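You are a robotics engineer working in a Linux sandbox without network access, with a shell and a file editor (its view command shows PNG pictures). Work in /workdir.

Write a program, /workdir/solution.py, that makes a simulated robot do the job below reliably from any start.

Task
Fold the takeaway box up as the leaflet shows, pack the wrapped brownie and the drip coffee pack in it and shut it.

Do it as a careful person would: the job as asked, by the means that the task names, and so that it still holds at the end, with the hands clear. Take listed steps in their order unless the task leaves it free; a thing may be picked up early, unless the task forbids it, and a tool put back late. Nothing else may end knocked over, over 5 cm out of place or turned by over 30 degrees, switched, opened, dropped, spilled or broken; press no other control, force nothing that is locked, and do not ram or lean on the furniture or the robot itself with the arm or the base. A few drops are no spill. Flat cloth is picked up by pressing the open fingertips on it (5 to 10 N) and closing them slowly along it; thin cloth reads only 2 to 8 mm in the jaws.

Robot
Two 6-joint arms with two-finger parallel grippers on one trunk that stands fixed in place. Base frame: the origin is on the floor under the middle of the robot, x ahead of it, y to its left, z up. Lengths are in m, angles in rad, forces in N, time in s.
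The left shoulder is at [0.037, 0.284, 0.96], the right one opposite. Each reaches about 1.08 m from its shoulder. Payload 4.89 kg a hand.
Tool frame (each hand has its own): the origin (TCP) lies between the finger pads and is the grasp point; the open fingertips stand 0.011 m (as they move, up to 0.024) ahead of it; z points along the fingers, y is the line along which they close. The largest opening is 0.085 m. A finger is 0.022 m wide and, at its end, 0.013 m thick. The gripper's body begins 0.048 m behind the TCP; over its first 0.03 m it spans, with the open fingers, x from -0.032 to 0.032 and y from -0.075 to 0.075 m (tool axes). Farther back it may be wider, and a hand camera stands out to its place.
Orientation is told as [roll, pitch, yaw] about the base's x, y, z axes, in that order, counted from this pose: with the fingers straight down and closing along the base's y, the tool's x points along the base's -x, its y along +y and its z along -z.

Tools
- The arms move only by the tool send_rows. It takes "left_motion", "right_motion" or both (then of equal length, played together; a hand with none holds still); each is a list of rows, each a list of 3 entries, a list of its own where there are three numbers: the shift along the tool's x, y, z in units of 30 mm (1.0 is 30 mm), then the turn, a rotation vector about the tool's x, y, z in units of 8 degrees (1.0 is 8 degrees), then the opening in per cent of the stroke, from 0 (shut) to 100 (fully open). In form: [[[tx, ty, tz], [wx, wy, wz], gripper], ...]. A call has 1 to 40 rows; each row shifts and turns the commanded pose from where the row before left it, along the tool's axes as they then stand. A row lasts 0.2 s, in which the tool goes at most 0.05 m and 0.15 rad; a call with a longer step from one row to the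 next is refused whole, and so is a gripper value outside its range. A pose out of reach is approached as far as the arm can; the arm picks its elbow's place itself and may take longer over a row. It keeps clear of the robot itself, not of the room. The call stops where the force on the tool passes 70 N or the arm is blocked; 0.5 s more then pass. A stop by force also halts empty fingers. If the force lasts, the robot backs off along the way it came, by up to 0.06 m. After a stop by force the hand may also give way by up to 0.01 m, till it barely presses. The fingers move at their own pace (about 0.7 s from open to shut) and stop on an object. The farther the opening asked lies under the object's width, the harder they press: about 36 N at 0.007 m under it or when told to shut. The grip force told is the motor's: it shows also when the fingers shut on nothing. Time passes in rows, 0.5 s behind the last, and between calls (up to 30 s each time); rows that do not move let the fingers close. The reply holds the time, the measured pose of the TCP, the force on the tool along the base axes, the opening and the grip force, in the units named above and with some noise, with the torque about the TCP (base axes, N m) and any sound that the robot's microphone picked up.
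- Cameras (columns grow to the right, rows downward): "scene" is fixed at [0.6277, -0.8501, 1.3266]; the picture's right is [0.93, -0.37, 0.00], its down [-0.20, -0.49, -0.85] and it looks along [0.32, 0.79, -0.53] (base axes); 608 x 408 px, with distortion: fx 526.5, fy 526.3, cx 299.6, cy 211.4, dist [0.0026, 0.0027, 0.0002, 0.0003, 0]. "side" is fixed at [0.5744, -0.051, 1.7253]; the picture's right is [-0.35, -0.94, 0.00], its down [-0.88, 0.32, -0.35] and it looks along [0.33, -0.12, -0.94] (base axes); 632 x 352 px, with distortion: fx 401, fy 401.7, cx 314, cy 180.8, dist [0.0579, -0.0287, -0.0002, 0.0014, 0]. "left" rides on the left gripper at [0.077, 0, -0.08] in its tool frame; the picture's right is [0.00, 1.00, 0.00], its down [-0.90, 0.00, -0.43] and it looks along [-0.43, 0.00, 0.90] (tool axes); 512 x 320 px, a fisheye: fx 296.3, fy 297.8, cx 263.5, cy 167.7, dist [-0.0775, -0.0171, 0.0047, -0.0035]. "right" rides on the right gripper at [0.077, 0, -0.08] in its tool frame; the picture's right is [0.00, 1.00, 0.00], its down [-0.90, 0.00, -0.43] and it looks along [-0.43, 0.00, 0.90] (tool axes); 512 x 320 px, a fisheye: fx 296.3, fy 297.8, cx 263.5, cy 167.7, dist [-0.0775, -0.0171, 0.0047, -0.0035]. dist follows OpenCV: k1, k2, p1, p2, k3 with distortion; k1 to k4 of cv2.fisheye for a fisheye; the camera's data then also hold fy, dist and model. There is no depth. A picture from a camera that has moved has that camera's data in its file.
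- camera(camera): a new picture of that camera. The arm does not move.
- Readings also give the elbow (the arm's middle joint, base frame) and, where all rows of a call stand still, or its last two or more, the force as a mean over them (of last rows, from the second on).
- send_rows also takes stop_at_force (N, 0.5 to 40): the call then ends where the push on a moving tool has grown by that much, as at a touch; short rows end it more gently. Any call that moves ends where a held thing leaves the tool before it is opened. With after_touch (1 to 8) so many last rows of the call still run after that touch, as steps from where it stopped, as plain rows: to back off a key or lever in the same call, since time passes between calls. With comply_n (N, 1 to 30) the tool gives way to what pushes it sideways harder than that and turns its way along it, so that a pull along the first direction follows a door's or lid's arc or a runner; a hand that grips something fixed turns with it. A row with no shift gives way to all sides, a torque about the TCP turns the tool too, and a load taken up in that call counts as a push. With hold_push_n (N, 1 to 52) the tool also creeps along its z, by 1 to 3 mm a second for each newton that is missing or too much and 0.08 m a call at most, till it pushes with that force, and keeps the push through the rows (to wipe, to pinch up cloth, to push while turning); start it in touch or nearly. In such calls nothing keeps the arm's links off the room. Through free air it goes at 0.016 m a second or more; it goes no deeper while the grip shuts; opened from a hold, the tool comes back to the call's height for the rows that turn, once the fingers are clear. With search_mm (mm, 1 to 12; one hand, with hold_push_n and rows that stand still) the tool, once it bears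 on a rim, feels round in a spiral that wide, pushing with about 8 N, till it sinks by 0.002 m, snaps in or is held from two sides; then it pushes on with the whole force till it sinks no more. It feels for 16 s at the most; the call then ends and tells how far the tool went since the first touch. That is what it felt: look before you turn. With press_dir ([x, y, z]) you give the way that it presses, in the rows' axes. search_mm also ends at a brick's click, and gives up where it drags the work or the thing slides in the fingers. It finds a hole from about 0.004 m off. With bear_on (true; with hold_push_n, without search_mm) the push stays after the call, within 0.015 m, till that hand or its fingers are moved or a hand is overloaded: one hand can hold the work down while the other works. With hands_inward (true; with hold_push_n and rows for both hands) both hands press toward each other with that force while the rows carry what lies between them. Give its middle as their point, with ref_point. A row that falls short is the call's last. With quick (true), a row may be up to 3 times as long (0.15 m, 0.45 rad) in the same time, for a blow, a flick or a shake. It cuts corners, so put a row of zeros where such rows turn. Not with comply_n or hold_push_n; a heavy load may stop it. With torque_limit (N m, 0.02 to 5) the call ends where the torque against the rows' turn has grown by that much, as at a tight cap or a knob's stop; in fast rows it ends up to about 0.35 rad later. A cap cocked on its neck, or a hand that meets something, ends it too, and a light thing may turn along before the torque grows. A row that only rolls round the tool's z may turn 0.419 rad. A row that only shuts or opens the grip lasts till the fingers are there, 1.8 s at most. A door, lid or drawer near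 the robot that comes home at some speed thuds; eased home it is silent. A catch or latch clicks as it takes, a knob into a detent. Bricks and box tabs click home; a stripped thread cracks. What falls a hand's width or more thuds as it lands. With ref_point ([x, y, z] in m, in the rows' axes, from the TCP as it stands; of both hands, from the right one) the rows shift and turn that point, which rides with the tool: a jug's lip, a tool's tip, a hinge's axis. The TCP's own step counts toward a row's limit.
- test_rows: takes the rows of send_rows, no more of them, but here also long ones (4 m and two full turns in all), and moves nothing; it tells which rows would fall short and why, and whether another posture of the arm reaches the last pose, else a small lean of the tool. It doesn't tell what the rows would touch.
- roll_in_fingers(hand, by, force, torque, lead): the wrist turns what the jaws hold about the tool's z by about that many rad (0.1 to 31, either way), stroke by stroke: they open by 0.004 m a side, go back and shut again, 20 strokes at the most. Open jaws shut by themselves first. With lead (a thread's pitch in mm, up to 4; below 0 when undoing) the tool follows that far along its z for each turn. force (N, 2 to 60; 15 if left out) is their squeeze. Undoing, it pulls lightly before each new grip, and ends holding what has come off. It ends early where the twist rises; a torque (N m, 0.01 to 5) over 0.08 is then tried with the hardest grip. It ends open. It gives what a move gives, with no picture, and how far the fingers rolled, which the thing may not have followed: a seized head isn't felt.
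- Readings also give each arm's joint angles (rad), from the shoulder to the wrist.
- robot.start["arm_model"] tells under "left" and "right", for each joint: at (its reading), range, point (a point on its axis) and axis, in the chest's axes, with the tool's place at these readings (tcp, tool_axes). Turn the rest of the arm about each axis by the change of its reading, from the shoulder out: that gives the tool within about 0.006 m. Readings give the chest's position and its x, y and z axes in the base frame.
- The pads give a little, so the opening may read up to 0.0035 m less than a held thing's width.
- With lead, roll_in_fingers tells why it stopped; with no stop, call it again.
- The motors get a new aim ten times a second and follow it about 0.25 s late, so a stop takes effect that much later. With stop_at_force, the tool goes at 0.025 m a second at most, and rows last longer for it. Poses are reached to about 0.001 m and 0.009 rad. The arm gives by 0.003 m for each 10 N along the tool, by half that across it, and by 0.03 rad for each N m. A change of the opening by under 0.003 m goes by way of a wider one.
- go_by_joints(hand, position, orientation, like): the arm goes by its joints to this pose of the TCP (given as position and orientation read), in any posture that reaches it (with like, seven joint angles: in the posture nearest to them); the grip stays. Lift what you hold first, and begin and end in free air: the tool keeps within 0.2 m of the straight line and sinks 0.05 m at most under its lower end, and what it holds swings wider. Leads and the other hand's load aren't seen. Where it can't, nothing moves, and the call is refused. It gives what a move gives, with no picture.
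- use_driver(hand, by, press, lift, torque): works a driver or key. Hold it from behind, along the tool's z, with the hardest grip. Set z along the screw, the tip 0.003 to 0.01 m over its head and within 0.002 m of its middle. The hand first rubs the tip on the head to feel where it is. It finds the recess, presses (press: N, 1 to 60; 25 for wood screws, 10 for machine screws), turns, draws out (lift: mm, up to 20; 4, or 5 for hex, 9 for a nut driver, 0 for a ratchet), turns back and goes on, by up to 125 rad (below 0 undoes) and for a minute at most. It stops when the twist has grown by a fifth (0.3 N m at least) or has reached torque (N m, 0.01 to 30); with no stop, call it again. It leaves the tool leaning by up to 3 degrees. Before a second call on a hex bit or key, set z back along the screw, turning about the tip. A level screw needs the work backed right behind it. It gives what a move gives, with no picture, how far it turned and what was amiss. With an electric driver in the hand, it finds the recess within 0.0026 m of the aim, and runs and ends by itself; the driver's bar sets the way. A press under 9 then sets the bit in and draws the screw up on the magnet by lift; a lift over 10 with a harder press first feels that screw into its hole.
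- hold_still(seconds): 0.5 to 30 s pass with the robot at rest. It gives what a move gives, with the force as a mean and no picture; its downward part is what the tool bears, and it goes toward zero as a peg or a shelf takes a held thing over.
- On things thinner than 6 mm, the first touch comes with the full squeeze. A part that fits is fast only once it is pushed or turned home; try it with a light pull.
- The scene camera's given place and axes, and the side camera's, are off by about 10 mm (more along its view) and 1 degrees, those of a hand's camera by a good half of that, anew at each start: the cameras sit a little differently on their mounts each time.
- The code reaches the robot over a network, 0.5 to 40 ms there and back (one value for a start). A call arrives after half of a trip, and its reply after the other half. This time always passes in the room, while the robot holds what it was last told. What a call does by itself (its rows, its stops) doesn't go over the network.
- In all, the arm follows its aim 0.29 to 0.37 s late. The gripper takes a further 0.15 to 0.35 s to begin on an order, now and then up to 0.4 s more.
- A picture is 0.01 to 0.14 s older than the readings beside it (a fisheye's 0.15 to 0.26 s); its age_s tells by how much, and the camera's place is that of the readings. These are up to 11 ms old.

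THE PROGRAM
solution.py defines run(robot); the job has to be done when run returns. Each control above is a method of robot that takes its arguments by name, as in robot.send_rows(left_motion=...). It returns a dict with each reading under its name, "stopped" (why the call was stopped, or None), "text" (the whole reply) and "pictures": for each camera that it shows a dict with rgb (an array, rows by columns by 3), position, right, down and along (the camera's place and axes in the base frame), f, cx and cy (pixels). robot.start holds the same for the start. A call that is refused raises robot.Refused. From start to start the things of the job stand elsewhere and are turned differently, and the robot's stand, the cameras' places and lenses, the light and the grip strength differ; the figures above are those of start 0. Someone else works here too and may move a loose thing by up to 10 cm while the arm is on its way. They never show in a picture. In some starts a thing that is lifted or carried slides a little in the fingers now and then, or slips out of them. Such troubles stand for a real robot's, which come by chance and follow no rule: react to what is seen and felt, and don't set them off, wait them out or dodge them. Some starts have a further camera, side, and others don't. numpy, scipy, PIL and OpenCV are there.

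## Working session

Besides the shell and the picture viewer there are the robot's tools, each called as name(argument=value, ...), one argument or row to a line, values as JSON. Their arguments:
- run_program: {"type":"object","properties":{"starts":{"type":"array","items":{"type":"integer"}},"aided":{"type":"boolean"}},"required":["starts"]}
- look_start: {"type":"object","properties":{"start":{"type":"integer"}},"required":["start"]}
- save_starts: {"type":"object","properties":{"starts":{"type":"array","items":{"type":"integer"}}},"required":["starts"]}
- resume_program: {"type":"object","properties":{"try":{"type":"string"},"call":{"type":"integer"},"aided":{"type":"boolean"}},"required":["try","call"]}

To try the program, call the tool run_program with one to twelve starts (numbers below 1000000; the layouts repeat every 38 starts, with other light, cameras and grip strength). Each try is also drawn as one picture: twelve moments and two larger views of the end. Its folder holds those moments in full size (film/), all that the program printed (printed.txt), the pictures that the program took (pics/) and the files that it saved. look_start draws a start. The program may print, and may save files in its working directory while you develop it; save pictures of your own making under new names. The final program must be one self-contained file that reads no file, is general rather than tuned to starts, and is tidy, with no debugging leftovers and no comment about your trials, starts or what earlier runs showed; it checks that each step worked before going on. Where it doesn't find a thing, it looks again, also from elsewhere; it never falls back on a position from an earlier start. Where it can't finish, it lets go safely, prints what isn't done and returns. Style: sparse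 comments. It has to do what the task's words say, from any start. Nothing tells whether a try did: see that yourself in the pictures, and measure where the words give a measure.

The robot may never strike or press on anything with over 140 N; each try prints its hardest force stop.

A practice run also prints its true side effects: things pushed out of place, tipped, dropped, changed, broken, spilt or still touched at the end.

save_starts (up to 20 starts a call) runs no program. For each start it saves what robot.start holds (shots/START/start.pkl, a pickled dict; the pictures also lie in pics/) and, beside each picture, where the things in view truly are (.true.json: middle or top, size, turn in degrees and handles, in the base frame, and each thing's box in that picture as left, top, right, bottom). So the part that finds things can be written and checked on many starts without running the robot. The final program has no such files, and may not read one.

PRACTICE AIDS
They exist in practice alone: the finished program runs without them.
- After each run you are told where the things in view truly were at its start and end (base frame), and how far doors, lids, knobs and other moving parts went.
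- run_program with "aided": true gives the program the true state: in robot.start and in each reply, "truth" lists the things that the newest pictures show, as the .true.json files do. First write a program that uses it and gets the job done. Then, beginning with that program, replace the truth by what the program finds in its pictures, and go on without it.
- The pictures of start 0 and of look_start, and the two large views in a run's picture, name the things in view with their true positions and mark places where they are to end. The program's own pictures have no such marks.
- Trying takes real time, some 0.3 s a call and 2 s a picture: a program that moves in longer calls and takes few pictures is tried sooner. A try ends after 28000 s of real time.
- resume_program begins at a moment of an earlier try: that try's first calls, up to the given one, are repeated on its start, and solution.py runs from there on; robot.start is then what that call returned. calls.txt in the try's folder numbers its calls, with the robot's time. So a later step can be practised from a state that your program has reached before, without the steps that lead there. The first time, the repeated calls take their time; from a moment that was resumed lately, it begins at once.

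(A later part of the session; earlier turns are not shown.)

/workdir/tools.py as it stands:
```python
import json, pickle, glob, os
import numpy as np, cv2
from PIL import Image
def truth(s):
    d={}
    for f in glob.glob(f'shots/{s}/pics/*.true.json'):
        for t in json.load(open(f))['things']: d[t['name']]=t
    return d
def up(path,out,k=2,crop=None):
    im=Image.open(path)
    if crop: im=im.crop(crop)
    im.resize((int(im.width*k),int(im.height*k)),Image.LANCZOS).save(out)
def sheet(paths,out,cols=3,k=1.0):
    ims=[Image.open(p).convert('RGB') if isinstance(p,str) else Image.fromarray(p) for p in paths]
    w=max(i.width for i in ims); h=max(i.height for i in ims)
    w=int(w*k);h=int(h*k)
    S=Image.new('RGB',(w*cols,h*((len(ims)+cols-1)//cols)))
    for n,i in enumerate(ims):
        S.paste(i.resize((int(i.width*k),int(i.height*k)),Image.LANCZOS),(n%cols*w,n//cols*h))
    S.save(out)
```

View /workdir/v/a.png

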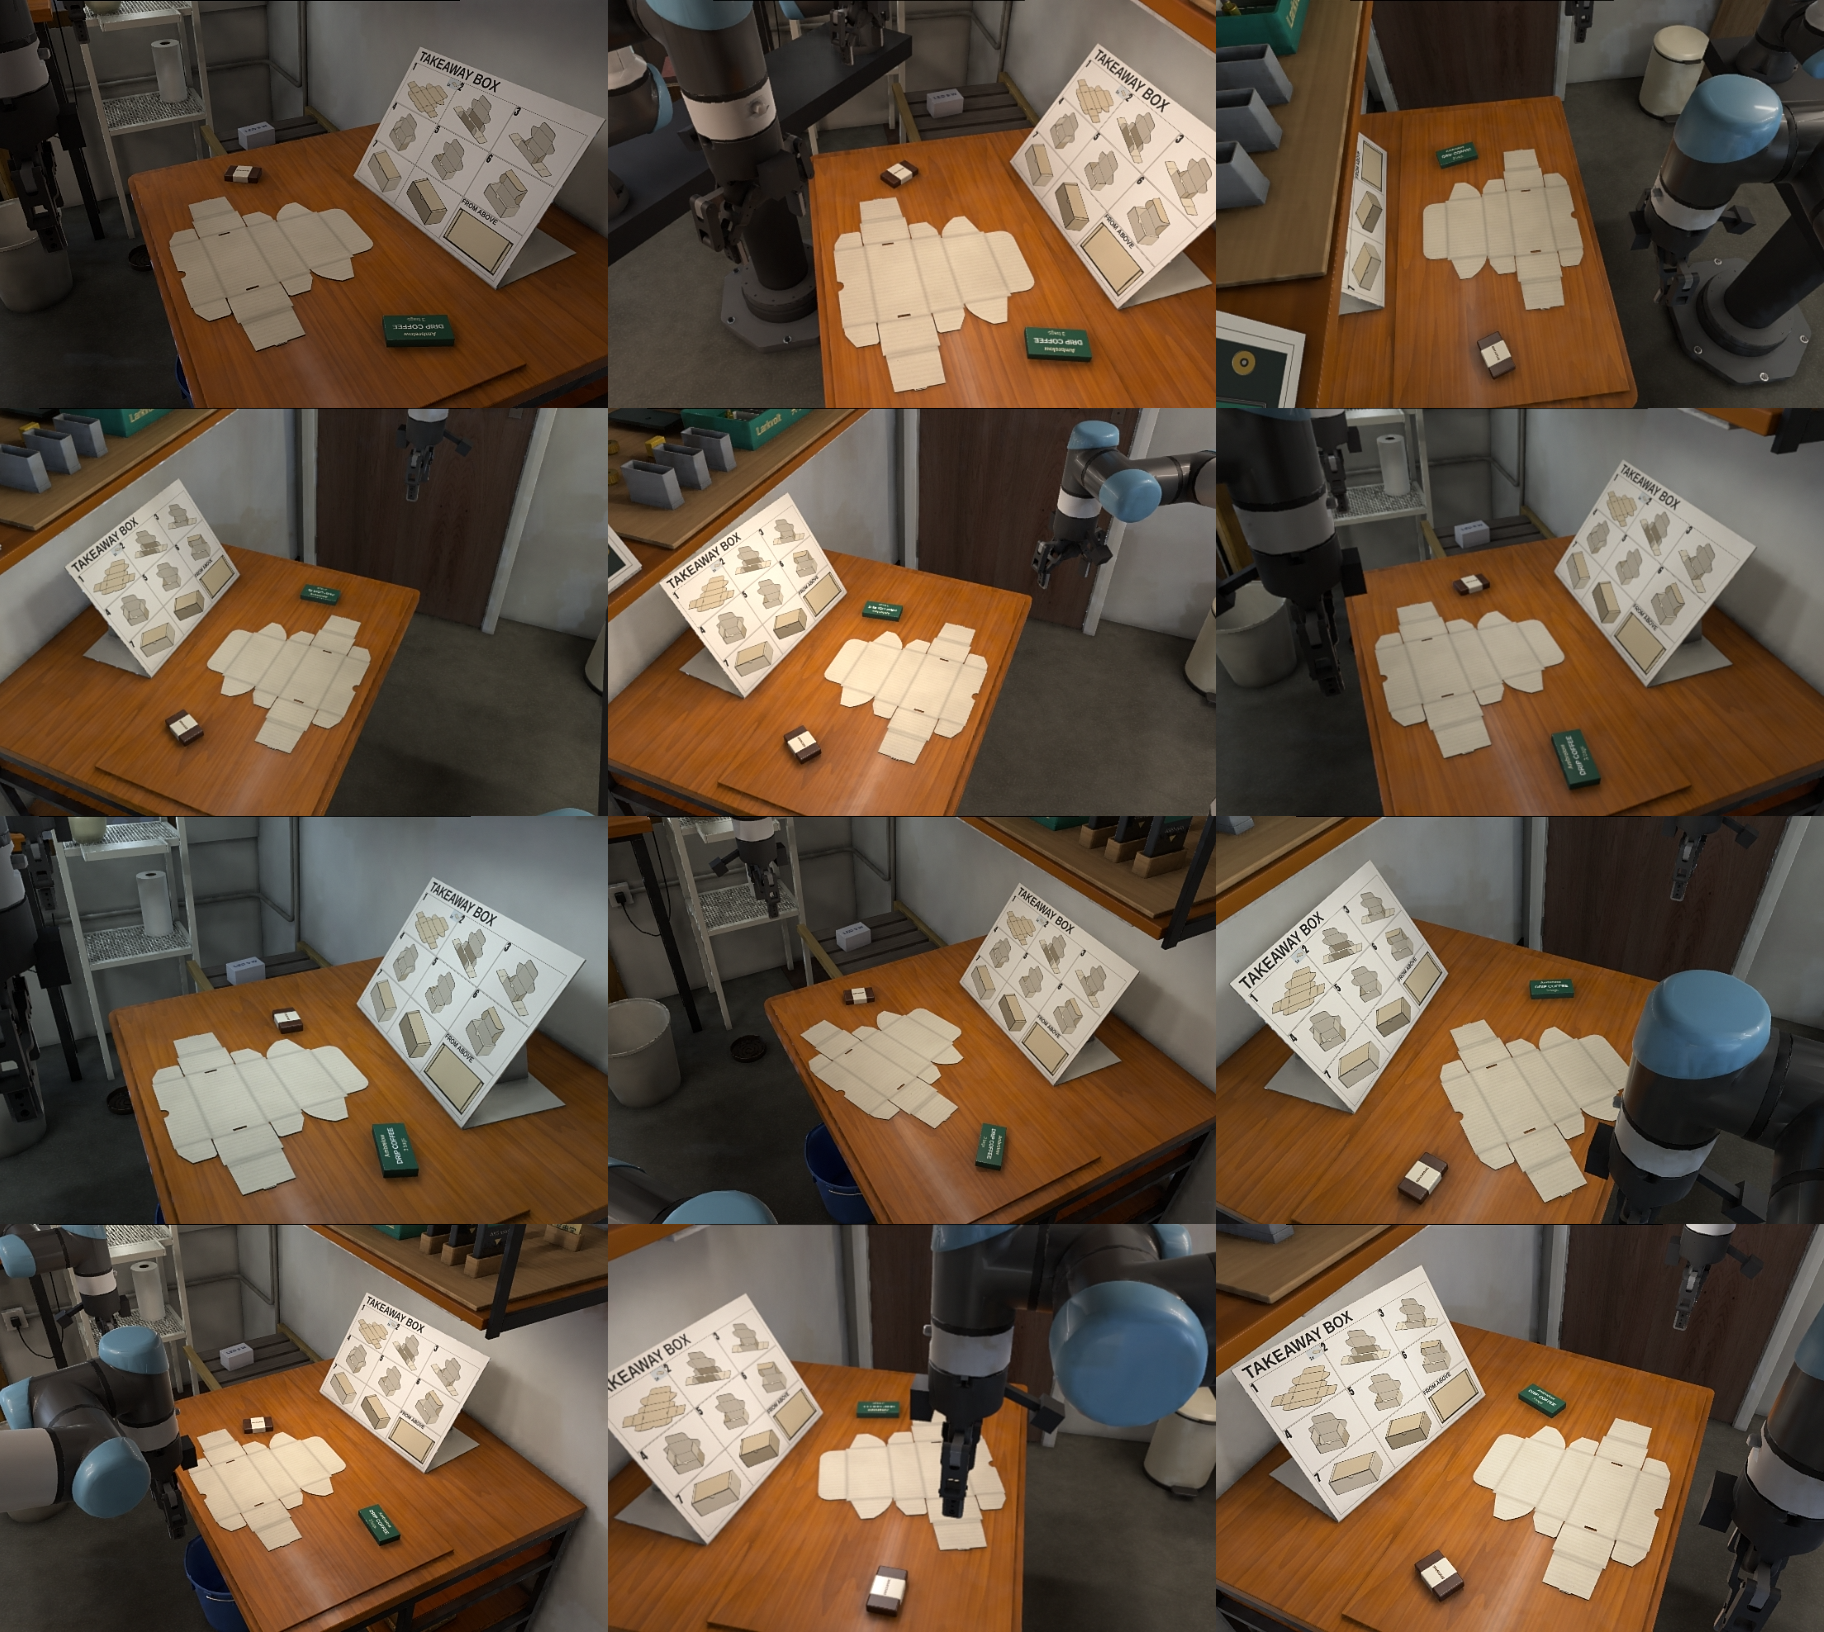

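View /workdir/v/b.png

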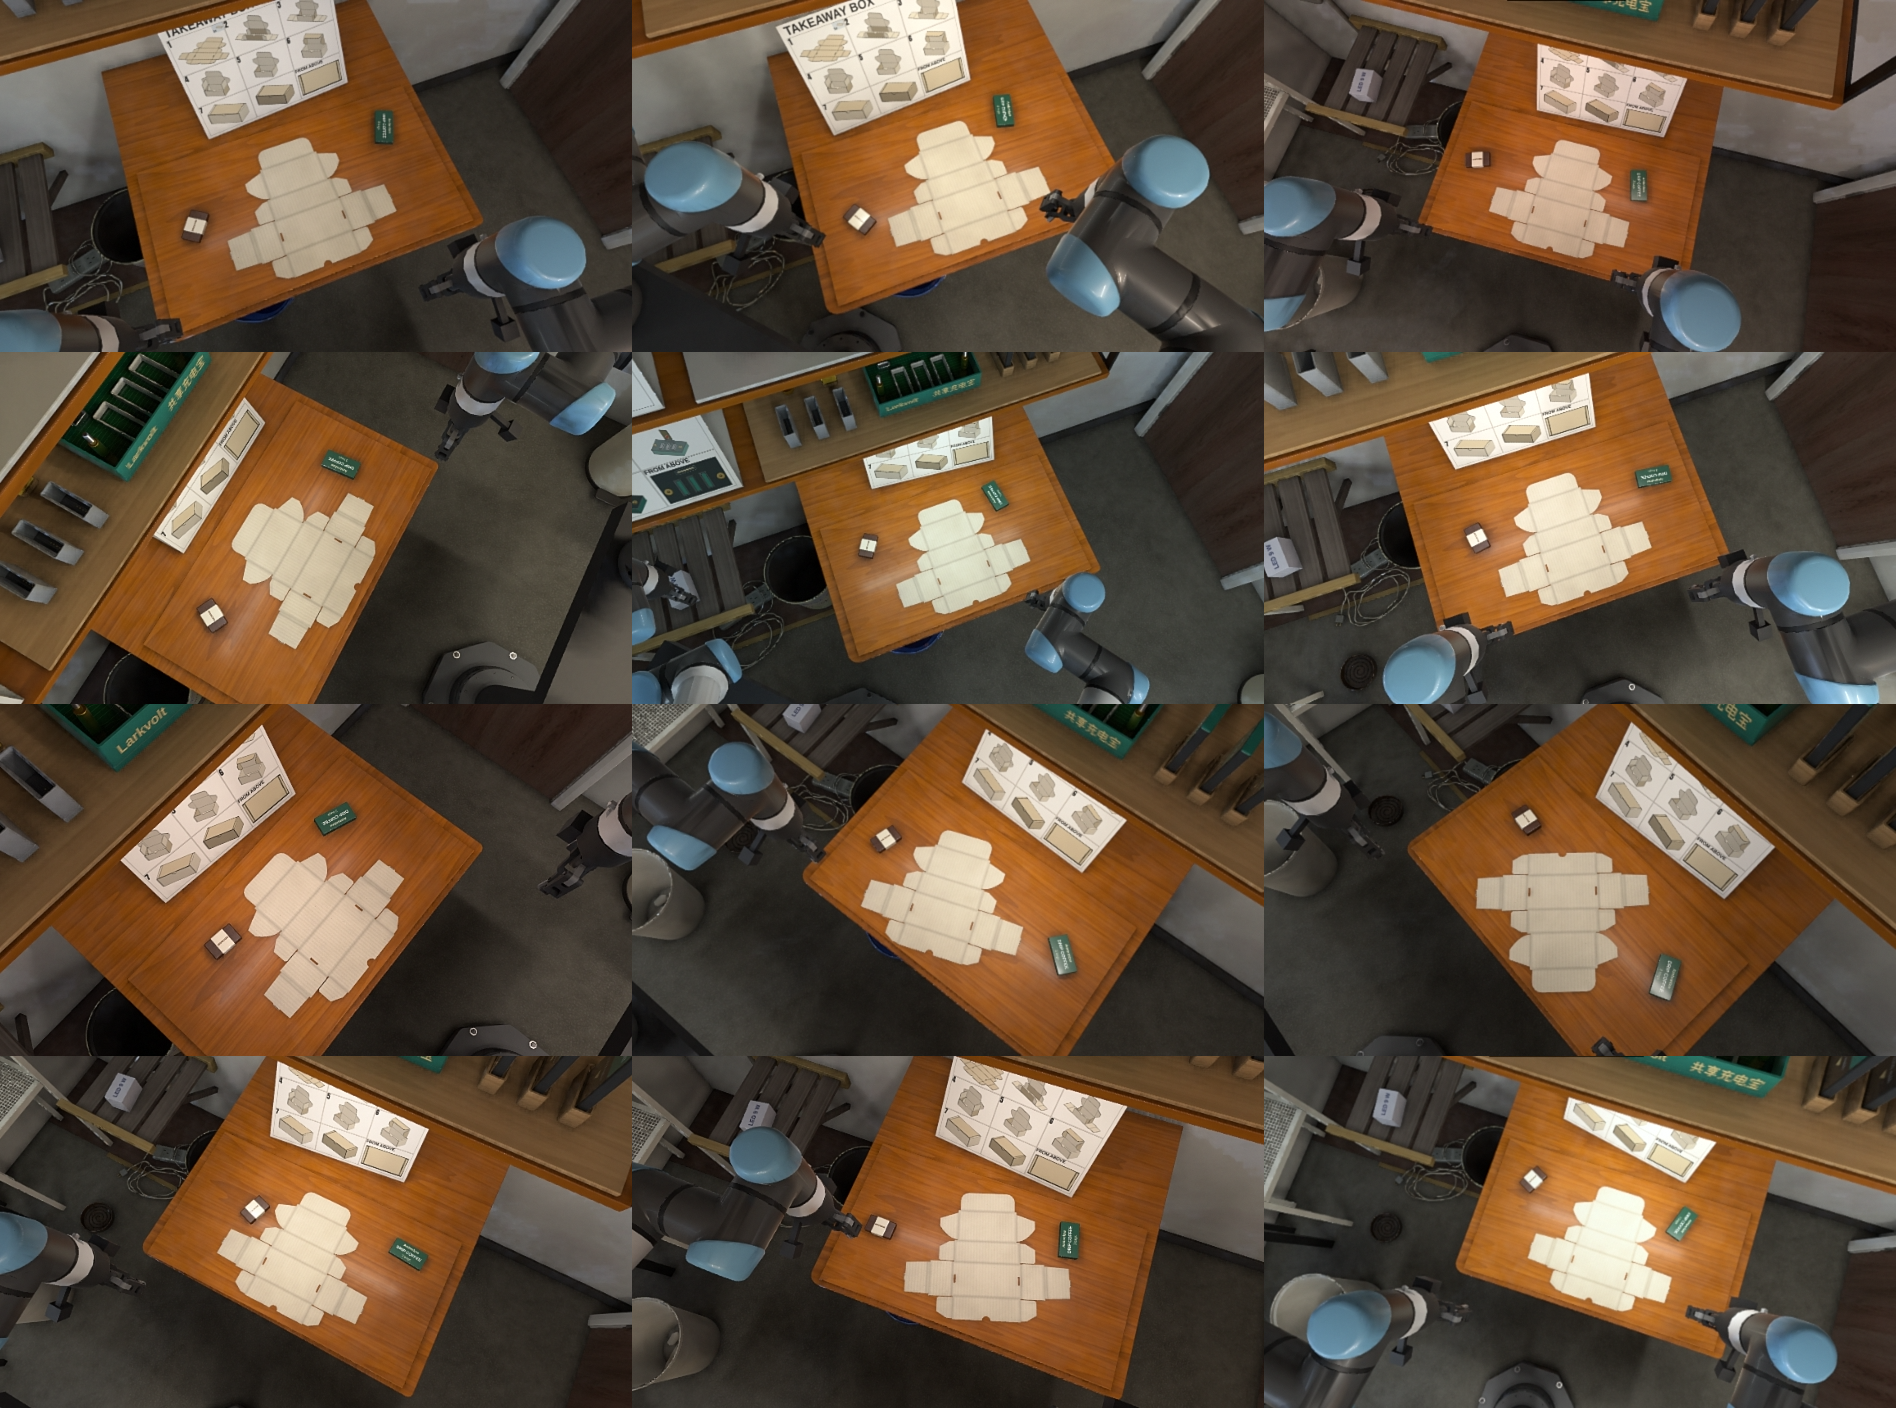

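```bash
cd /workdir; python3 -c "
from tools import *
sheet([f'shots/{s}/pics/000_side.png' for s in range(12,38)],'v/b.png',5,0.6)
import collections
names=collections.Counter()
for s in range(38):
    d=truth(s)
    for k,v in d.items():
        names[k]+=1
    st=pickle.load(open(f'shots/{s}/start.pkl','rb'))
    print(s, st['left_position'], st['left_orientation'], st['right_position'], st['right_orientation'], st['chest position'], st['pictures']['scene']['position'], st['pictures']['scene']['rgb'].shape, st['pictures']['left']['rgb'].shape, st['pictures']['left']['f'],st['pictures']['left']['model'])
print(names)
"
```

```text
0 [0.6397, 0.1874, 1.0837] [0.0, 0.0, 0.0] [0.5612, -0.3119, 1.0103] [0.0, 0.0, 0.0] [0.0, -0.0002, 0.96] [ 0.6277 -0.8501  1.3266] (408, 608, 3) (320, 512, 3) 296.3 fisheye
1 [0.3849, 0.0474, 1.0127] [0.0, 0.0, 0.0] [0.5994, -0.407, 1.0286] [0.0, 0.0, 0.0] [-0.0001, 0.0001, 0.96] [ 0.95   -0.6399  1.4278] (408, 608, 3) (320, 512, 3) 296.3 fisheye
2 [0.6214, 0.2412, 1.0304] [0.0, 0.0, 0.0] [0.6345, -0.2682, 1.0758] [0.0, 0.0, 0.0] [0.0001, 0.0002, 0.9598] [0.8404 0.5061 1.5902] (408, 608, 3) (320, 512, 3) 296.3 fisheye
3 [0.4137, 0.5926, 1.0056] [0.0, 0.0, 0.0] [0.6338, -0.338, 1.0894] [0.0, 0.0, 0.0] [0.0001, -0.0002, 0.96] [0.4287 0.7537 1.6546] (408, 608, 3) (320, 512, 3) 296.3 fisheye
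4 [0.2996, 0.5055, 0.9604] [0.0, 0.0, 0.0] [0.6382, -0.3833, 1.0134] [0.0, 0.0, 0.0] [0.0, 0.0002, 0.96] [-0.0609  0.2553  1.6515] (408, 608, 3) (320, 512, 3) 296.3 fisheye
5 [0.645, 0.1924, 1.0058] [0.0, 0.0, 0.0] [0.5954, -0.2857, 1.0214] [0.0, 0.0, 0.0] [0.0001, 0.0, 0.9598] [ 0.6295 -0.7409  1.3856] (408, 608, 3) (320, 512, 3) 296.3 fisheye
6 [0.5557, 0.2905, 1.0482] [0.0, 0.0, 0.0] [0.5168, -0.2169, 1.0467] [0.0, 0.0, 0.0] [0.0001, -0.0, 0.9598] [ 0.5779 -0.6626  1.3207] (408, 608, 3) (320, 512, 3) 296.3 fisheye
7 [0.6439, 0.2648, 1.0572] [0.0, 0.0, 0.0] [0.3811, -0.622, 1.0333] [0.0, 0.0, 0.0] [0.0002, -0.0001, 0.9601] [ 0.3935 -0.8234  1.6303] (408, 608, 3) (320, 512, 3) 296.3 fisheye
8 [0.5756, 0.2723, 0.998] [0.0, 0.0, 0.0] [0.6532, -0.3614, 1.0396] [-0.003, -0.002, 0.0] [-0.0, 0.0001, 0.9601] [0.5762 0.5262 1.5032] (408, 608, 3) (320, 512, 3) 296.3 fisheye
9 [0.5581, 0.3271, 1.0043] [0.0, 0.0, 0.0] [0.5195, -0.2104, 1.0086] [0.0, 0.0, 0.0] [-0.0001, -0.0, 0.9599] [ 0.4343 -0.8274  1.6245] (408, 608, 3) (320, 512, 3) 296.3 fisheye
10 [0.7148, 0.2667, 1.0049] [0.0, 0.0, 0.0] [0.5407, -0.2831, 1.0385] [0.0, 0.0, 0.0] [0.0001, -0.0002, 0.96] [0.6934 0.7023 1.3753] (408, 608, 3) (320, 512, 3) 296.3 fisheye
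11 [0.5714, 0.2078, 1.0428] [0.0, 0.0, 0.0] [0.7112, -0.3434, 1.0023] [0.0, 0.0, 0.0] [0.0001, -0.0001, 0.96] [0.6632 0.519  1.483 ] (408, 608, 3) (320, 512, 3) 296.3 fisheye
12 [0.6083, 0.2855, 1.0638] [0.0, 0.0, 0.0] [0.6207, -0.2638, 1.0424] [0.0, 0.0, 0.0] [-0.0002, 0.0002, 0.96] [0.5953 0.6172 1.4119] (408, 608, 3) (320, 512, 3) 296.3 fisheye
13 [0.5477, 0.1202, 1.0828] [0.0, 0.0, 0.0] [0.6072, -0.339, 1.0292] [0.0, 0.0, 0.0] [-0.0001, 0.0, 0.96] [ 0.7121 -0.9713  1.7336] (408, 608, 3) (320, 512, 3) 296.3 fisheye
14 [0.6483, 0.4156, 1.0267] [0.0, 0.0, 0.0] [0.5468, -0.122, 1.0902] [0.002, -0.002, 0.0] [-0.0, 0.0001, 0.96] [ 0.9075 -0.5189  1.4362] (408, 608, 3) (320, 512, 3) 296.3 fisheye
15 [0.7184, 0.3482, 1.0107] [0.0, 0.0, 0.0] [0.6229, -0.2181, 1.0636] [0.0, 0.0, 0.0] [0.0001, 0.0001, 0.9599] [0.8729 0.6644 1.4191] (408, 608, 3) (320, 512, 3) 296.3 fisheye
16 [0.6793, 0.3136, 0.9965] [0.0, 0.0, 0.0] [0.5344, -0.1692, 1.0826] [0.0, 0.0, 0.0] [-0.0, 0.0001, 0.96] [ 0.6178 -0.5514  1.5139] (408, 608, 3) (320, 512, 3) 296.3 fisheye
17 [0.6225, 0.2699, 1.086] [0.0, 0.0, 0.0] [0.6737, -0.288, 1.0767] [0.0, 0.0, 0.0] [-0.0001, -0.0001, 0.9599] [ 0.8712 -0.667   1.4196] (408, 608, 3) (320, 512, 3) 296.3 fisheye
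18 [0.4913, 0.2696, 1.0786] [0.0, 0.0, 0.0] [0.537, -0.1604, 1.0138] [0.0, 0.0, 0.0] [0.0, 0.0001, 0.96] [ 0.5763 -0.552   1.4922] (408, 608, 3) (320, 512, 3) 296.3 fisheye
19 [0.5902, 0.2651, 0.9963] [0.0, 0.0, 0.0] [0.3892, -0.6089, 1.0898] [0.0, 0.0, 0.0] [0.0001, -0.0001, 0.96] [0.6758 0.7763 1.444 ] (408, 608, 3) (320, 512, 3) 296.3 fisheye
20 [0.5432, 0.2549, 1.0638] [0.0, 0.0, 0.0] [0.6128, -0.2134, 1.0286] [0.0, 0.0, 0.0] [0.0001, -0.0001, 0.9598] [0.6998 0.5679 1.5267] (408, 608, 3) (320, 512, 3) 296.3 fisheye
21 [0.3829, 0.6276, 1.0856] [0.0, 0.0, 0.0] [0.5994, -0.1693, 1.0126] [0.0, 0.0, 0.0] [-0.0001, 0.0, 0.9601] [0.4609 1.0231 1.4454] (408, 608, 3) (320, 512, 3) 296.3 fisheye
22 [0.6955, 0.2099, 0.999] [0.0, 0.0, 0.0] [0.6309, -0.2912, 1.0185] [0.0, 0.0, 0.0] [0.0, 0.0001, 0.9599] [ 0.6599 -0.5418  1.5797] (408, 608, 3) (320, 512, 3) 296.3 fisheye
23 [0.6444, 0.3476, 1.0142] [0.0, 0.0, 0.0] [0.5977, -0.2601, 1.0563] [0.0, 0.0, 0.0] [-0.0001, -0.0001, 0.9601] [ 0.7163 -0.6855  1.315 ] (408, 608, 3) (320, 512, 3) 296.3 fisheye
24 [0.424, 0.5563, 1.0911] [0.0, 0.0, 0.0] [0.5229, -0.3444, 1.0551] [0.0, 0.0, 0.0] [-0.0001, -0.0, 0.96] [0.413  0.6437 1.7267] (408, 608, 3) (320, 512, 3) 296.3 fisheye
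25 [0.6053, 0.3042, 1.0319] [0.0, 0.0, 0.0] [0.5107, -0.2312, 0.9921] [0.0, 0.0, 0.0] [-0.0, 0.0, 0.9602] [0.6542 0.6513 1.4453] (408, 608, 3) (320, 512, 3) 296.3 fisheye
26 [0.5583, 0.297, 1.0608] [0.0, 0.0, 0.0] [0.6321, -0.2066, 1.0171] [0.0, 0.0, -0.001] [0.0001, -0.0, 0.9599] [ 0.7425 -0.4711  1.5792] (408, 608, 3) (320, 512, 3) 296.3 fisheye
27 [0.6273, 0.1636, 1.0013] [0.0, 0.0, 0.0] [0.6195, -0.2871, 0.9889] [0.0, 0.0, 0.0] [0.0001, 0.0, 0.96] [0.7496 0.5467 1.4677] (408, 608, 3) (320, 512, 3) 296.3 fisheye
28 [0.3722, 0.6325, 1.0652] [0.0, 0.0, 0.0] [0.5461, -0.2429, 1.0115] [0.0, 0.0, 0.0] [-0.0002, -0.0, 0.96] [0.3871 0.9764 1.4767] (408, 608, 3) (320, 512, 3) 296.3 fisheye
29 [0.6409, 0.0866, 1.012] [0.0, 0.0, 0.0] [0.6413, -0.4729, 1.0175] [0.0, 0.0, 0.0] [0.0, -0.0, 0.9599] [0.7286 0.4686 1.4209] (408, 608, 3) (320, 512, 3) 296.3 fisheye
30 [0.3902, 0.6061, 1.011] [0.0, 0.0, 0.0] [0.5582, -0.3258, 1.0494] [0.0, 0.0, 0.0] [-0.0, -0.0001, 0.9601] [0.5192 0.9765 1.4741] (408, 608, 3) (320, 512, 3) 296.3 fisheye
31 [0.5839, 0.3154, 1.0075] [0.0, 0.0, 0.0] [0.6376, -0.2694, 1.0674] [0.0, 0.0, 0.0] [0.0001, -0.0002, 0.96] [ 0.7391 -0.5142  1.5754] (408, 608, 3) (320, 512, 3) 296.3 fisheye
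32 [0.6295, 0.2791, 0.9887] [0.0, 0.0, 0.0] [0.5672, -0.2882, 0.9947] [0.0, 0.0, 0.0] [0.0, 0.0001, 0.9599] [ 0.3443 -0.9609  1.4879] (408, 608, 3) (320, 512, 3) 296.3 fisheye
33 [0.5715, 0.2721, 0.9911] [0.0, 0.0, 0.0] [0.554, -0.2794, 1.0323] [0.0, 0.0, 0.0] [0.0002, -0.0, 0.9601] [ 0.7882 -0.5498  1.5835] (408, 608, 3) (320, 512, 3) 296.3 fisheye
34 [0.6313, 0.3203, 1.0158] [0.0, 0.0, 0.0] [0.6049, -0.2212, 1.0262] [0.0, 0.0, 0.0] [-0.0, -0.0001, 0.96] [ 0.6345 -0.663   1.3129] (408, 608, 3) (320, 512, 3) 296.3 fisheye
35 [0.5434, 0.138, 1.0676] [0.0, 0.0, 0.0] [0.6714, -0.3909, 1.043] [-0.002, 0.0, 0.0] [-0.0, 0.0001, 0.96] [0.5472 0.3173 1.5861] (408, 608, 3) (320, 512, 3) 296.3 fisheye
36 [0.5216, 0.2857, 0.9878] [0.0, 0.0, 0.0] [0.6137, -0.1837, 1.0148] [0.0, 0.0, 0.0] [0.0001, 0.0001, 0.9602] [0.5755 0.834  1.7903] (408, 608, 3) (320, 512, 3) 296.3 fisheye
37 [0.5369, 0.1608, 1.056] [0.0, 0.0, 0.0] [0.5795, -0.3252, 1.0856] [0.0, 0.0, 0.0] [-0.0, -0.0001, 0.9599] [ 0.5285 -0.6906  1.3685] (408, 608, 3) (320, 512, 3) 296.3 fisheye
Counter({'takeaway box': 38, 'wrapped brownie': 38, 'takeaway box inside': 38, 'drip coffee pack': 38, 'takeaway box front wall': 37, 'takeaway box right front ear': 36, 'takeaway box right inner wall': 36, 'takeaway box right wall top': 36, 'takeaway box right outer wall': 36, 'takeaway box left front ear': 33, 'takeaway box left wall top': 32, 'takeaway box left outer wall': 32, 'takeaway box left inner wall': 31, 'takeaway box right back ear': 31, 'takeaway box left back ear': 25, 'takeaway box back wall': 15, 'takeaway box left lid wing': 14, 'takeaway box right lid wing': 10, 'box board': 6, 'rental dock leaflet': 1, 'takeaway box tuck flap': 1, 'takeaway box lid': 1})
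```

View /workdir/v/b.png

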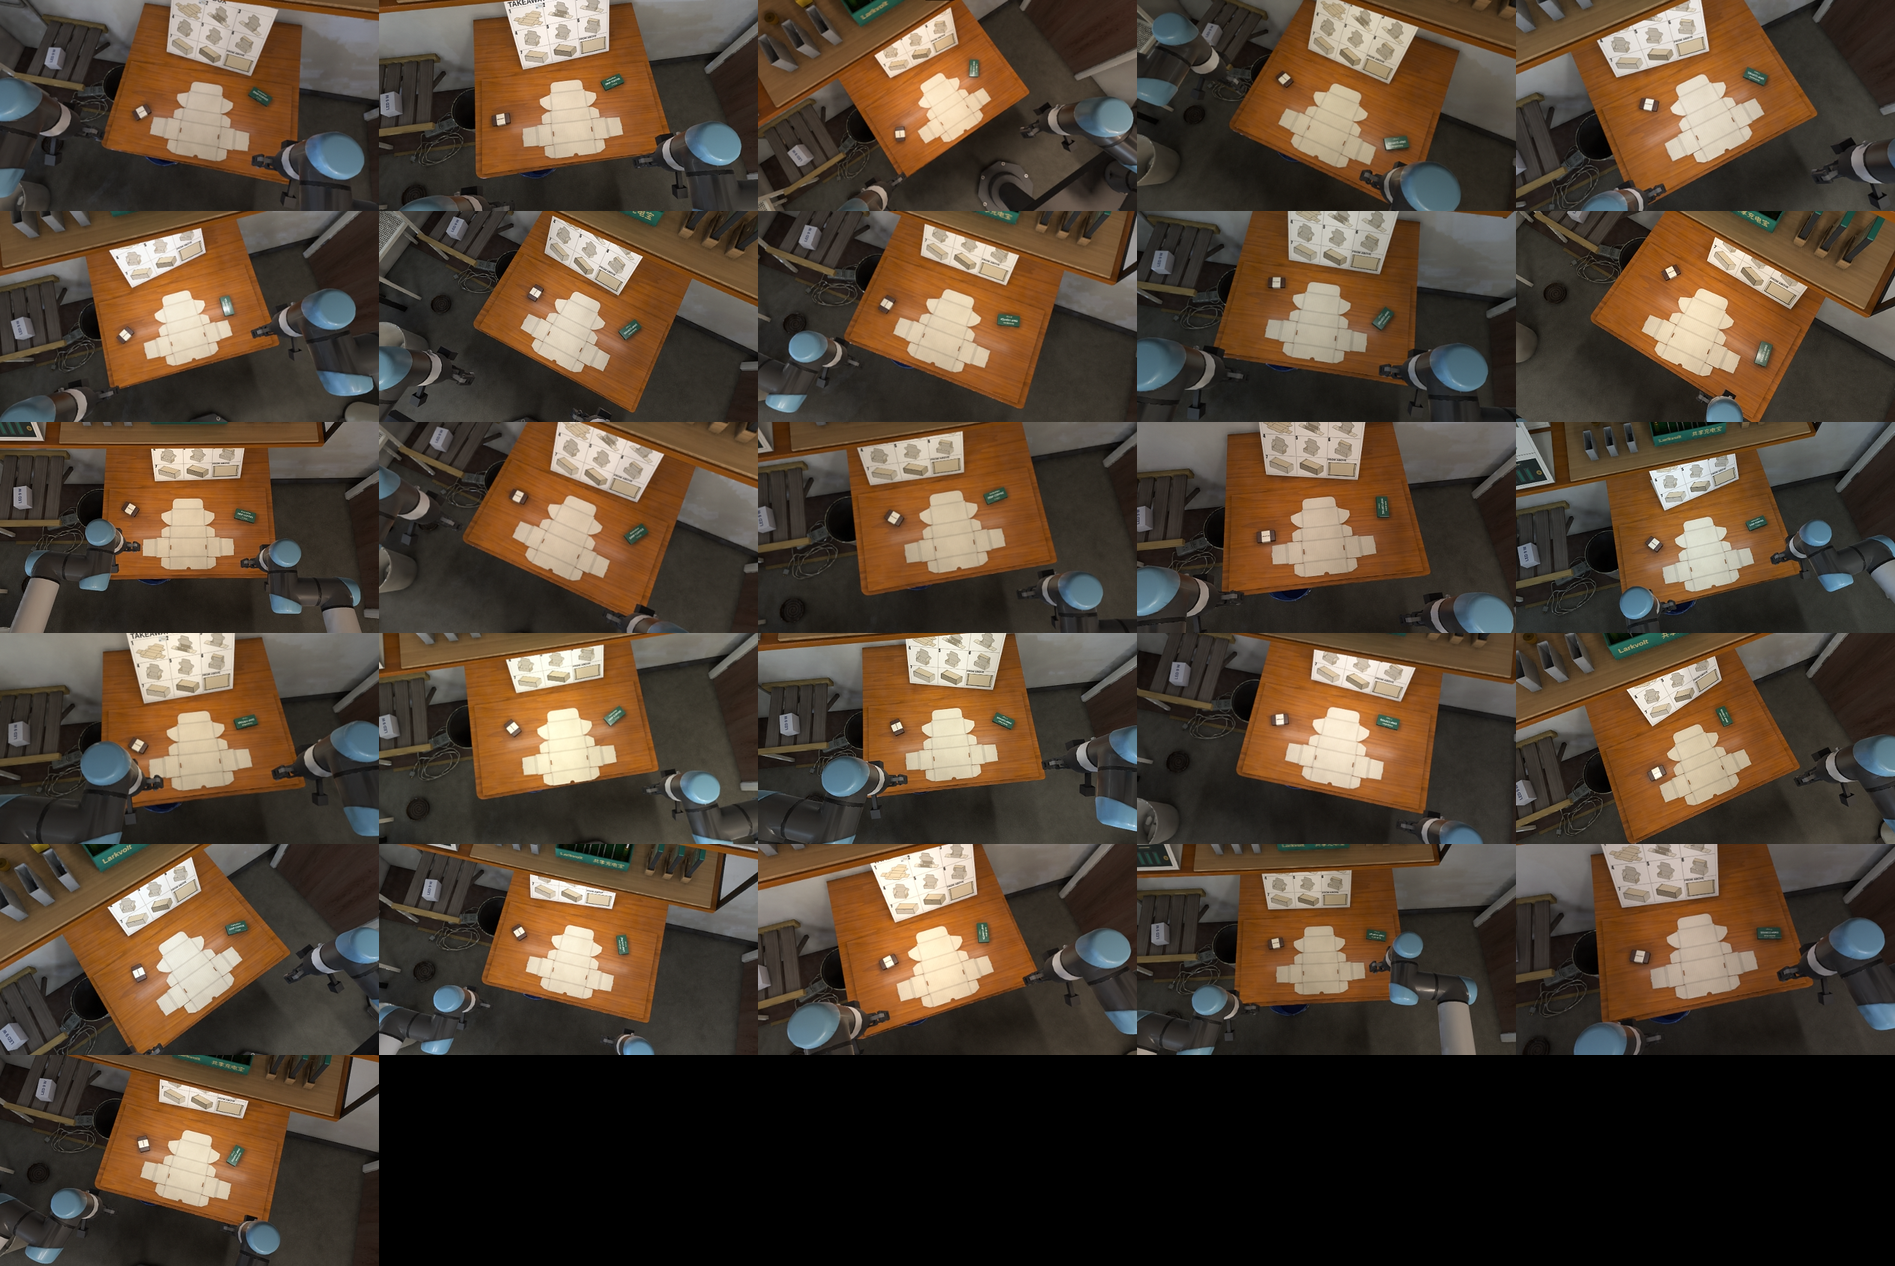

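```bash
cd /workdir; mkdir -p dev; cat > dev/lib0.py <<'EOF'
import time, pickle, json
import numpy as np, cv2
from scipy.spatial.transform import Rotation as Rot, Slerp

R0 = np.diag([-1.0, 1.0, -1.0])
def rpy2R(o): return Rot.from_euler('xyz', o).as_matrix() @ R0
def R2rpy(R): return Rot.from_matrix(R @ R0.T).as_euler('xyz')
def rx(d): return Rot.from_euler('x', d, degrees=True).as_matrix()
def ry(d): return Rot.from_euler('y', d, degrees=True).as_matrix()
def rz(d): return Rot.from_euler('z', d, degrees=True).as_matrix()
def A(*v): return np.array(v, float)
def unit(v): v = np.asarray(v, float); return v / np.linalg.norm(v)
def frame(z, y):
    z = unit(z); y = np.asarray(y, float); y = unit(y - z * (y @ z))
    return np.column_stack([np.cross(y, z), y, z])
np.set_printoptions(precision=4, suppress=True, linewidth=200)

class Bot:
    def __init__(s, robot):
        s.r = robot; s.last = robot.start; s.cmd = {}; s.grip = {}
        for h in ('left', 'right'):
            s.cmd[h] = s.pose(h); s.grip[h] = float(np.clip(s.last[h + '_opening'] / 0.085 * 100, 0, 100))
            if s.grip[h] < 4: s.grip[h] = 0
        s.truth = {}
        s.note(s.last)
    def note(s, rep):
        if 'left_position' in rep: s.last = rep
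        for t in (rep.get('truth') or []):
            if isinstance(t, dict): s.truth[t['name'].replace('takeaway box ', '')] = t
    def pose(s, h): return np.array(s.last[h + '_position']), rpy2R(s.last[h + '_orientation'])
    def force(s, h): return np.array(s.last[h + '_wrist_force'])
    def move(s, left=None, right=None, step=0.04, turn=0.13, **kw):
        paths = {h: p for h, p in (('left', left), ('right', right)) if p is not None}
        n = max(len(p) for p in paths.values())
        rows = {h: [] for h in paths}; poses = {h: [] for h in paths}
        cur = dict(s.cmd); grip = dict(s.grip)
        for i in range(n):
            goal = {}
            k = 1
            for h, p in paths.items():
                w = p[min(i, len(p) - 1)]
                P = cur[h][0] if w[0] is None else np.asarray(w[0], float)
                R = cur[h][1] if w[1] is None else w[1]
                if len(w) > 2 and w[2] is not None: grip[h] = float(w[2])
                rv = Rot.from_matrix(cur[h][1].T @ R).as_rotvec()
                goal[h] = (P, R, rv)
                k = max(k, int(np.ceil(np.linalg.norm(P - cur[h][0]) / step - 1e-6)), int(np.ceil(np.linalg.norm(rv) / turn - 1e-6)))
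            for h, (P, R, rv) in goal.items():
                p0, Rc = cur[h]; d = (P - p0) / k
                for j in range(k):
                    rows[h].append([(Rc.T @ d / 0.03).tolist(), (rv / k / np.radians(8)).tolist(), grip[h]])
                    Rc = Rc @ Rot.from_rotvec(rv / k).as_matrix()
                    poses[h].append((p0 + d * (j + 1), Rc))
                cur[h] = (P, R)
        m = len(next(iter(rows.values())))
        for a in range(0, m, 40):
            rep = s.r.send_rows(**{h + '_motion': rows[h][a:a + 40] for h in rows}, **kw)
            s.note(rep)
            b = min(a + 40, m) - 1
            for h in rows:
                s.cmd[h] = poses[h][b]; s.grip[h] = rows[h][b][2]
            if rep['stopped'] or 'hold_push_n' in kw or 'comply_n' in kw:
                for h in rows: s.cmd[h] = s.pose(h)
            if rep['stopped']:
                print('STOPPED', rep['stopped']); break
        return rep
    def go(s, h, p=None, R=None, g=None, **kw): return s.move(**{h: [(p, R, g)]}, **kw)
    def cam(s, name):
        rep = s.r.camera(camera=name); s.note(rep)
        return rep['pictures'][name]
    def say(s, tag=''):
        print(tag, 't=%.1f' % s.last['clock'], *[f"{h[0]}: p={s.pose(h)[0]} err={(s.pose(h)[0]-s.cmd[h][0])*1000} F={s.force(h)} o={s.last[h+'_opening']}" for h in ('left', 'right')], sep='\n   ')
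EOF
cat > dev/e1.py <<'EOF'
def run(robot):
    b = Bot(robot)
    print(type(robot.start.get('truth')), robot.start.get('truth'))
    print([m for m in dir(robot) if not m.startswith('_')])
    t=time.time()
    r = b.go('left', A(0.93, 0.06, 1.0), ry(-45) @ R0)
    print(time.time()-t, r['text'], list(r.keys()), list(r['pictures']))
    t=time.time()
    b.cam('left')
    print(time.time()-t)
    for y in (0.06, -0.04, -0.14):
        b.go('left', A(1.0, y, 0.95), ry(-40) @ R0)
        b.say()
        b.cam('left')
    for x,y,z in ((0.82,-0.04,0.98),(0.76,-0.04,0.88),(0.76,0.08,0.85),(0.9,-0.04,0.85)):
        b.go('left', A(x, y, z), ry(20) @ R0)
        b.say()
        b.cam('left')
    b.go('left', A(0.7,0.1,0.95), R0, 0)
    b.go('right', A(0.7,-0.05,0.95), frame([0,1,0],[1,0,0]) if False else rx(70)@rz(90)@R0, 100)
    b.say()
    b.cam('right'); b.cam('left'); b.cam('scene'); b.cam('side')
    b.go('left', A(0.7,0.1,0.95), rz(-90)@R0, 0)
    b.cam('right')
    b.go('left', A(0.7,0.1,0.95), rz(-90)@R0, 100)
    b.cam('right')
    b.say()
EOF
cat dev/lib0.py dev/e1.py > solution.py
```

```text
(no output)
```

run_program(
  starts=[2],
  aided=true,
)

```text
start 2: the program ran to its end; ended at 23 s after 26 calls; force stops 0; side effects: none; picture: runs/003_start2/film.png
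truly, at the start (base frame, m): takeaway box middle [0.75, -0.04, 0.749], turned -90.0 degrees; wrapped brownie middle [0.855, 0.251, 0.756], turned 109.0 degrees; takeaway box inside top [0.754, -0.04, 0.751], turned -90.0 degrees; drip coffee pack middle [0.904, -0.25, 0.756], turned -167.0 degrees; takeaway box left inner wall middle [0.75, 0.141, 0.749], turned to -0.0 degrees (shut 90.0, open 0.0); takeaway box left wall top middle [0.75, 0.11, 0.749], turned to -0.0 degrees (shut 90.0, open 0.0); takeaway box left front ear middle [0.679, 0.064, 0.749], turned to -0.0 degrees (shut 90.0, open 0.0); takeaway box right inner wall middle [0.75, -0.221, 0.749], turned to -0.0 degrees (shut 90.0, open 0.0); takeaway box left outer wall middle [0.75, 0.078, 0.749], turned to 0.0 degrees (shut 90.0, open 0.0); takeaway box right front ear middle [0.679, -0.144, 0.749], turned to -0.0 degrees (shut 90.0, open 0.0); takeaway box right wall top middle [0.75, -0.19, 0.749], turned to -0.0 degrees (shut 90.0, open 0.0); takeaway box right outer wall middle [0.75, -0.158, 0.749], turned to 0.0 degrees (shut 90.0, open 0.0); takeaway box left back ear middle [0.821, 0.064, 0.749], turned to 0.0 degrees (shut 90.0, open 0.0); takeaway box right back ear middle [0.821, -0.144, 0.749], turned to 0.0 degrees (shut 90.0, open 0.0); takeaway box front wall middle [0.677, -0.04, 0.749], turned to 0.0 degrees (shut 90.0, open 0.0); takeaway box left lid wing middle [0.894, 0.058, 0.749], turned to 0.0 degrees (shut 90.0, open 0.0)
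truly, at the end (base frame, m): takeaway box middle [0.75, -0.04, 0.749], turned -90.0 degrees; wrapped brownie middle [0.855, 0.251, 0.756], turned 109.0 degrees; takeaway box inside top [0.754, -0.04, 0.751], turned -90.0 degrees; drip coffee pack middle [0.904, -0.25, 0.756], turned -167.0 degrees; takeaway box left inner wall middle [0.75, 0.141, 0.749], turned to -0.0 degrees (shut 90.0, open 0.0); takeaway box left wall top middle [0.75, 0.11, 0.749], turned to -0.0 degrees (shut 90.0, open 0.0); takeaway box left outer wall middle [0.75, 0.078, 0.749], turned to 0.0 degrees (shut 90.0, open 0.0); takeaway box front wall middle [0.677, -0.04, 0.749], turned to 0.0 degrees (shut 90.0, open 0.0); takeaway box left front ear middle [0.679, 0.064, 0.749], turned to -0.0 degrees (shut 90.0, open 0.0); takeaway box left back ear middle [0.821, 0.064, 0.749], turned to 0.0 degrees (shut 90.0, open 0.0); takeaway box right front ear middle [0.679, -0.144, 0.749], turned to -0.0 degrees (shut 90.0, open 0.0); takeaway box right outer wall middle [0.75, -0.158, 0.749], turned to 0.0 degrees (shut 90.0, open 0.0); takeaway box back wall middle [0.823, -0.04, 0.749], turned to -0.0 degrees (shut 90.0, open 0.0); box board middle [0.835, -0.04, 0.744], turned -90.0 degrees; takeaway box right wall top middle [0.75, -0.19, 0.749], turned to -0.0 degrees (shut 90.0, open 0.0); takeaway box right back ear middle [0.821, -0.144, 0.749], turned to 0.0 degrees (shut 90.0, open 0.0)
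truly, parts that move: takeaway box left inner wall turns from 90 (shut) to 0 (open) degrees: -0 at the start, -0 to -0 on the way, -0 at the end; takeaway box left wall top turns from 90 (shut) to 0 (open) degrees: -0 at the start, -0 to -0 on the way, -0 at the end; takeaway box left front ear turns from 90 (shut) to 0 (open) degrees: -0 at the start, -0 to -0 on the way, -0 at the end; takeaway box right inner wall turns from 90 (shut) to 0 (open) degrees: -0 at the start, -0 to -0 on the way, -0 at the end; takeaway box left outer wall turns from 90 (shut) to 0 (open) degrees: 0 at the start, 0 to 0 on the way, 0 at the end; takeaway box right front ear turns from 90 (shut) to 0 (open) degrees: -0 at the start, -0 to -0 on the way, -0 at the end; takeaway box right wall top turns from 90 (shut) to 0 (open) degrees: -0 at the start, -0 to -0 on the way, -0 at the end; takeaway box right outer wall turns from 90 (shut) to 0 (open) degrees: 0 at the start, 0 to 0 on the way, 0 at the end
98]
right_position: [0.6343, -0.2683, 1.076]
right_orientation: [0.0, 0.0, 0.0]
right_wrist_force: [-0.8, 0.1, 0.5]
right_torque: [-0.01, 0.01, -0.03]
right_opening: 0.085
right_grasp_force: 0.1
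right_joint angles: [0.031, 0.216, 0.0, 1.501, 1.717, 1.571, 0.031]
right_elbow: [0.149, -0.4119, 1.3748]
left joints allow a turn about the tool's z of: [3.142, -2.793]
chest position: [-0.0, 0.0001, 0.9598]
chest axes: [[1.0, -0.0001, 0.0002], [0.0001, 1.0, 0.0001], [-0.0002, -0.0001, 1.0]] ['stopped', 'text', 'clock', 'left_position', 'left_orientation', 'left_wrist_force', 'left_torque', 'left_opening', 'left_grasp_force', 'left_joint angles', 'left_elbow', 'right_position', 'right_orientation', 'right_wrist_force', 'right_torque', 'right_opening', 'right_grasp_force', 'right_joint angles', 'right_elbow', "left joints allow a turn about the tool's z of", 'chest position', 'chest axes', 'truth', 'pictures'] []
2.3638410568237305

   t=3.9
   l: p=[0.9984 0.0596 0.9478] err=[-1.6 -0.4 -2.2] F=[-0.5  0.7 -0.4] o=0.085
   r: p=[ 0.6347 -0.2681  1.0757] err=[ 0.2  0.1 -0.1] F=[0.1 0.6 0. ] o=0.085

   t=5.3
   l: p=[ 1.0007 -0.0151  0.9506] err=[ 0.7 24.9  0.6] F=[-0.5 -0.1 -0.1] o=0.085
   r: p=[ 0.6342 -0.2682  1.0761] err=[-0.3  0.   0.3] F=[-0.6  0.1  0. ] o=0.085

   t=6.1
   l: p=[ 0.9994 -0.0189  0.9504] err=[ -0.6 121.1   0.4] F=[ 0.1 -0.8 -0.1] o=0.085
   r: p=[ 0.6343 -0.268   1.0759] err=[-0.2  0.2  0.1] F=[-0.6 -0.3  0.9] o=0.085

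   t=7.8
   l: p=[0.9081 0.0314 0.9651] err=[ 88.1  71.4 -14.9] F=[0.1 0.4 0.1] o=0.085
   r: p=[ 0.6344 -0.2679  1.0759] err=[-0.1  0.3  0.1] F=[-0.2  0.  -0.3] o=0.085

   t=9.0
   l: p=[0.9045 0.0313 0.8478] err=[144.5  71.3 -32.2] F=[ 0.6 -0.3 -0.1] o=0.085
   r: p=[ 0.6344 -0.2682  1.076 ] err=[-0.1  0.   0.2] F=[ 0.   0.2 -0.5] o=0.085

   t=10.4
   l: p=[0.9198 0.1499 0.8202] err=[159.8  69.9 -29.8] F=[ 0.2 -0.2  0.5] o=0.085
   r: p=[ 0.6346 -0.2681  1.0759] err=[0.1 0.1 0.1] F=[ 0.4  0.2 -0.5] o=0.085

   t=11.6
   l: p=[0.9656 0.1051 0.8461] err=[ 65.6 145.1  -3.9] F=[0.  0.1 0.6] o=0.085
   r: p=[ 0.6346 -0.2686  1.0757] err=[ 0.1 -0.4 -0.1] F=[ 0.6 -0.7  0.1] o=0.085

   t=17.6
   l: p=[0.7442 0.2433 0.833 ] err=[  44.2  143.3 -117. ] F=[-0.1  1.1 -0.1] o=0.0003
   r: p=[ 0.7007 -0.0504  0.9504] err=[ 0.7 -0.4  0.4] F=[ 0.3 -0.3  0.3] o=0.085

   t=22.8
   l: p=[0.7427 0.2453 0.8335] err=[  42.7  145.3 -116.5] F=[0.  0.4 0.6] o=0.0853
   r: p=[ 0.7008 -0.0508  0.9501] err=[ 0.8 -0.8  0.1] F=[-0.3 -0.2 -0.2] o=0.085
```

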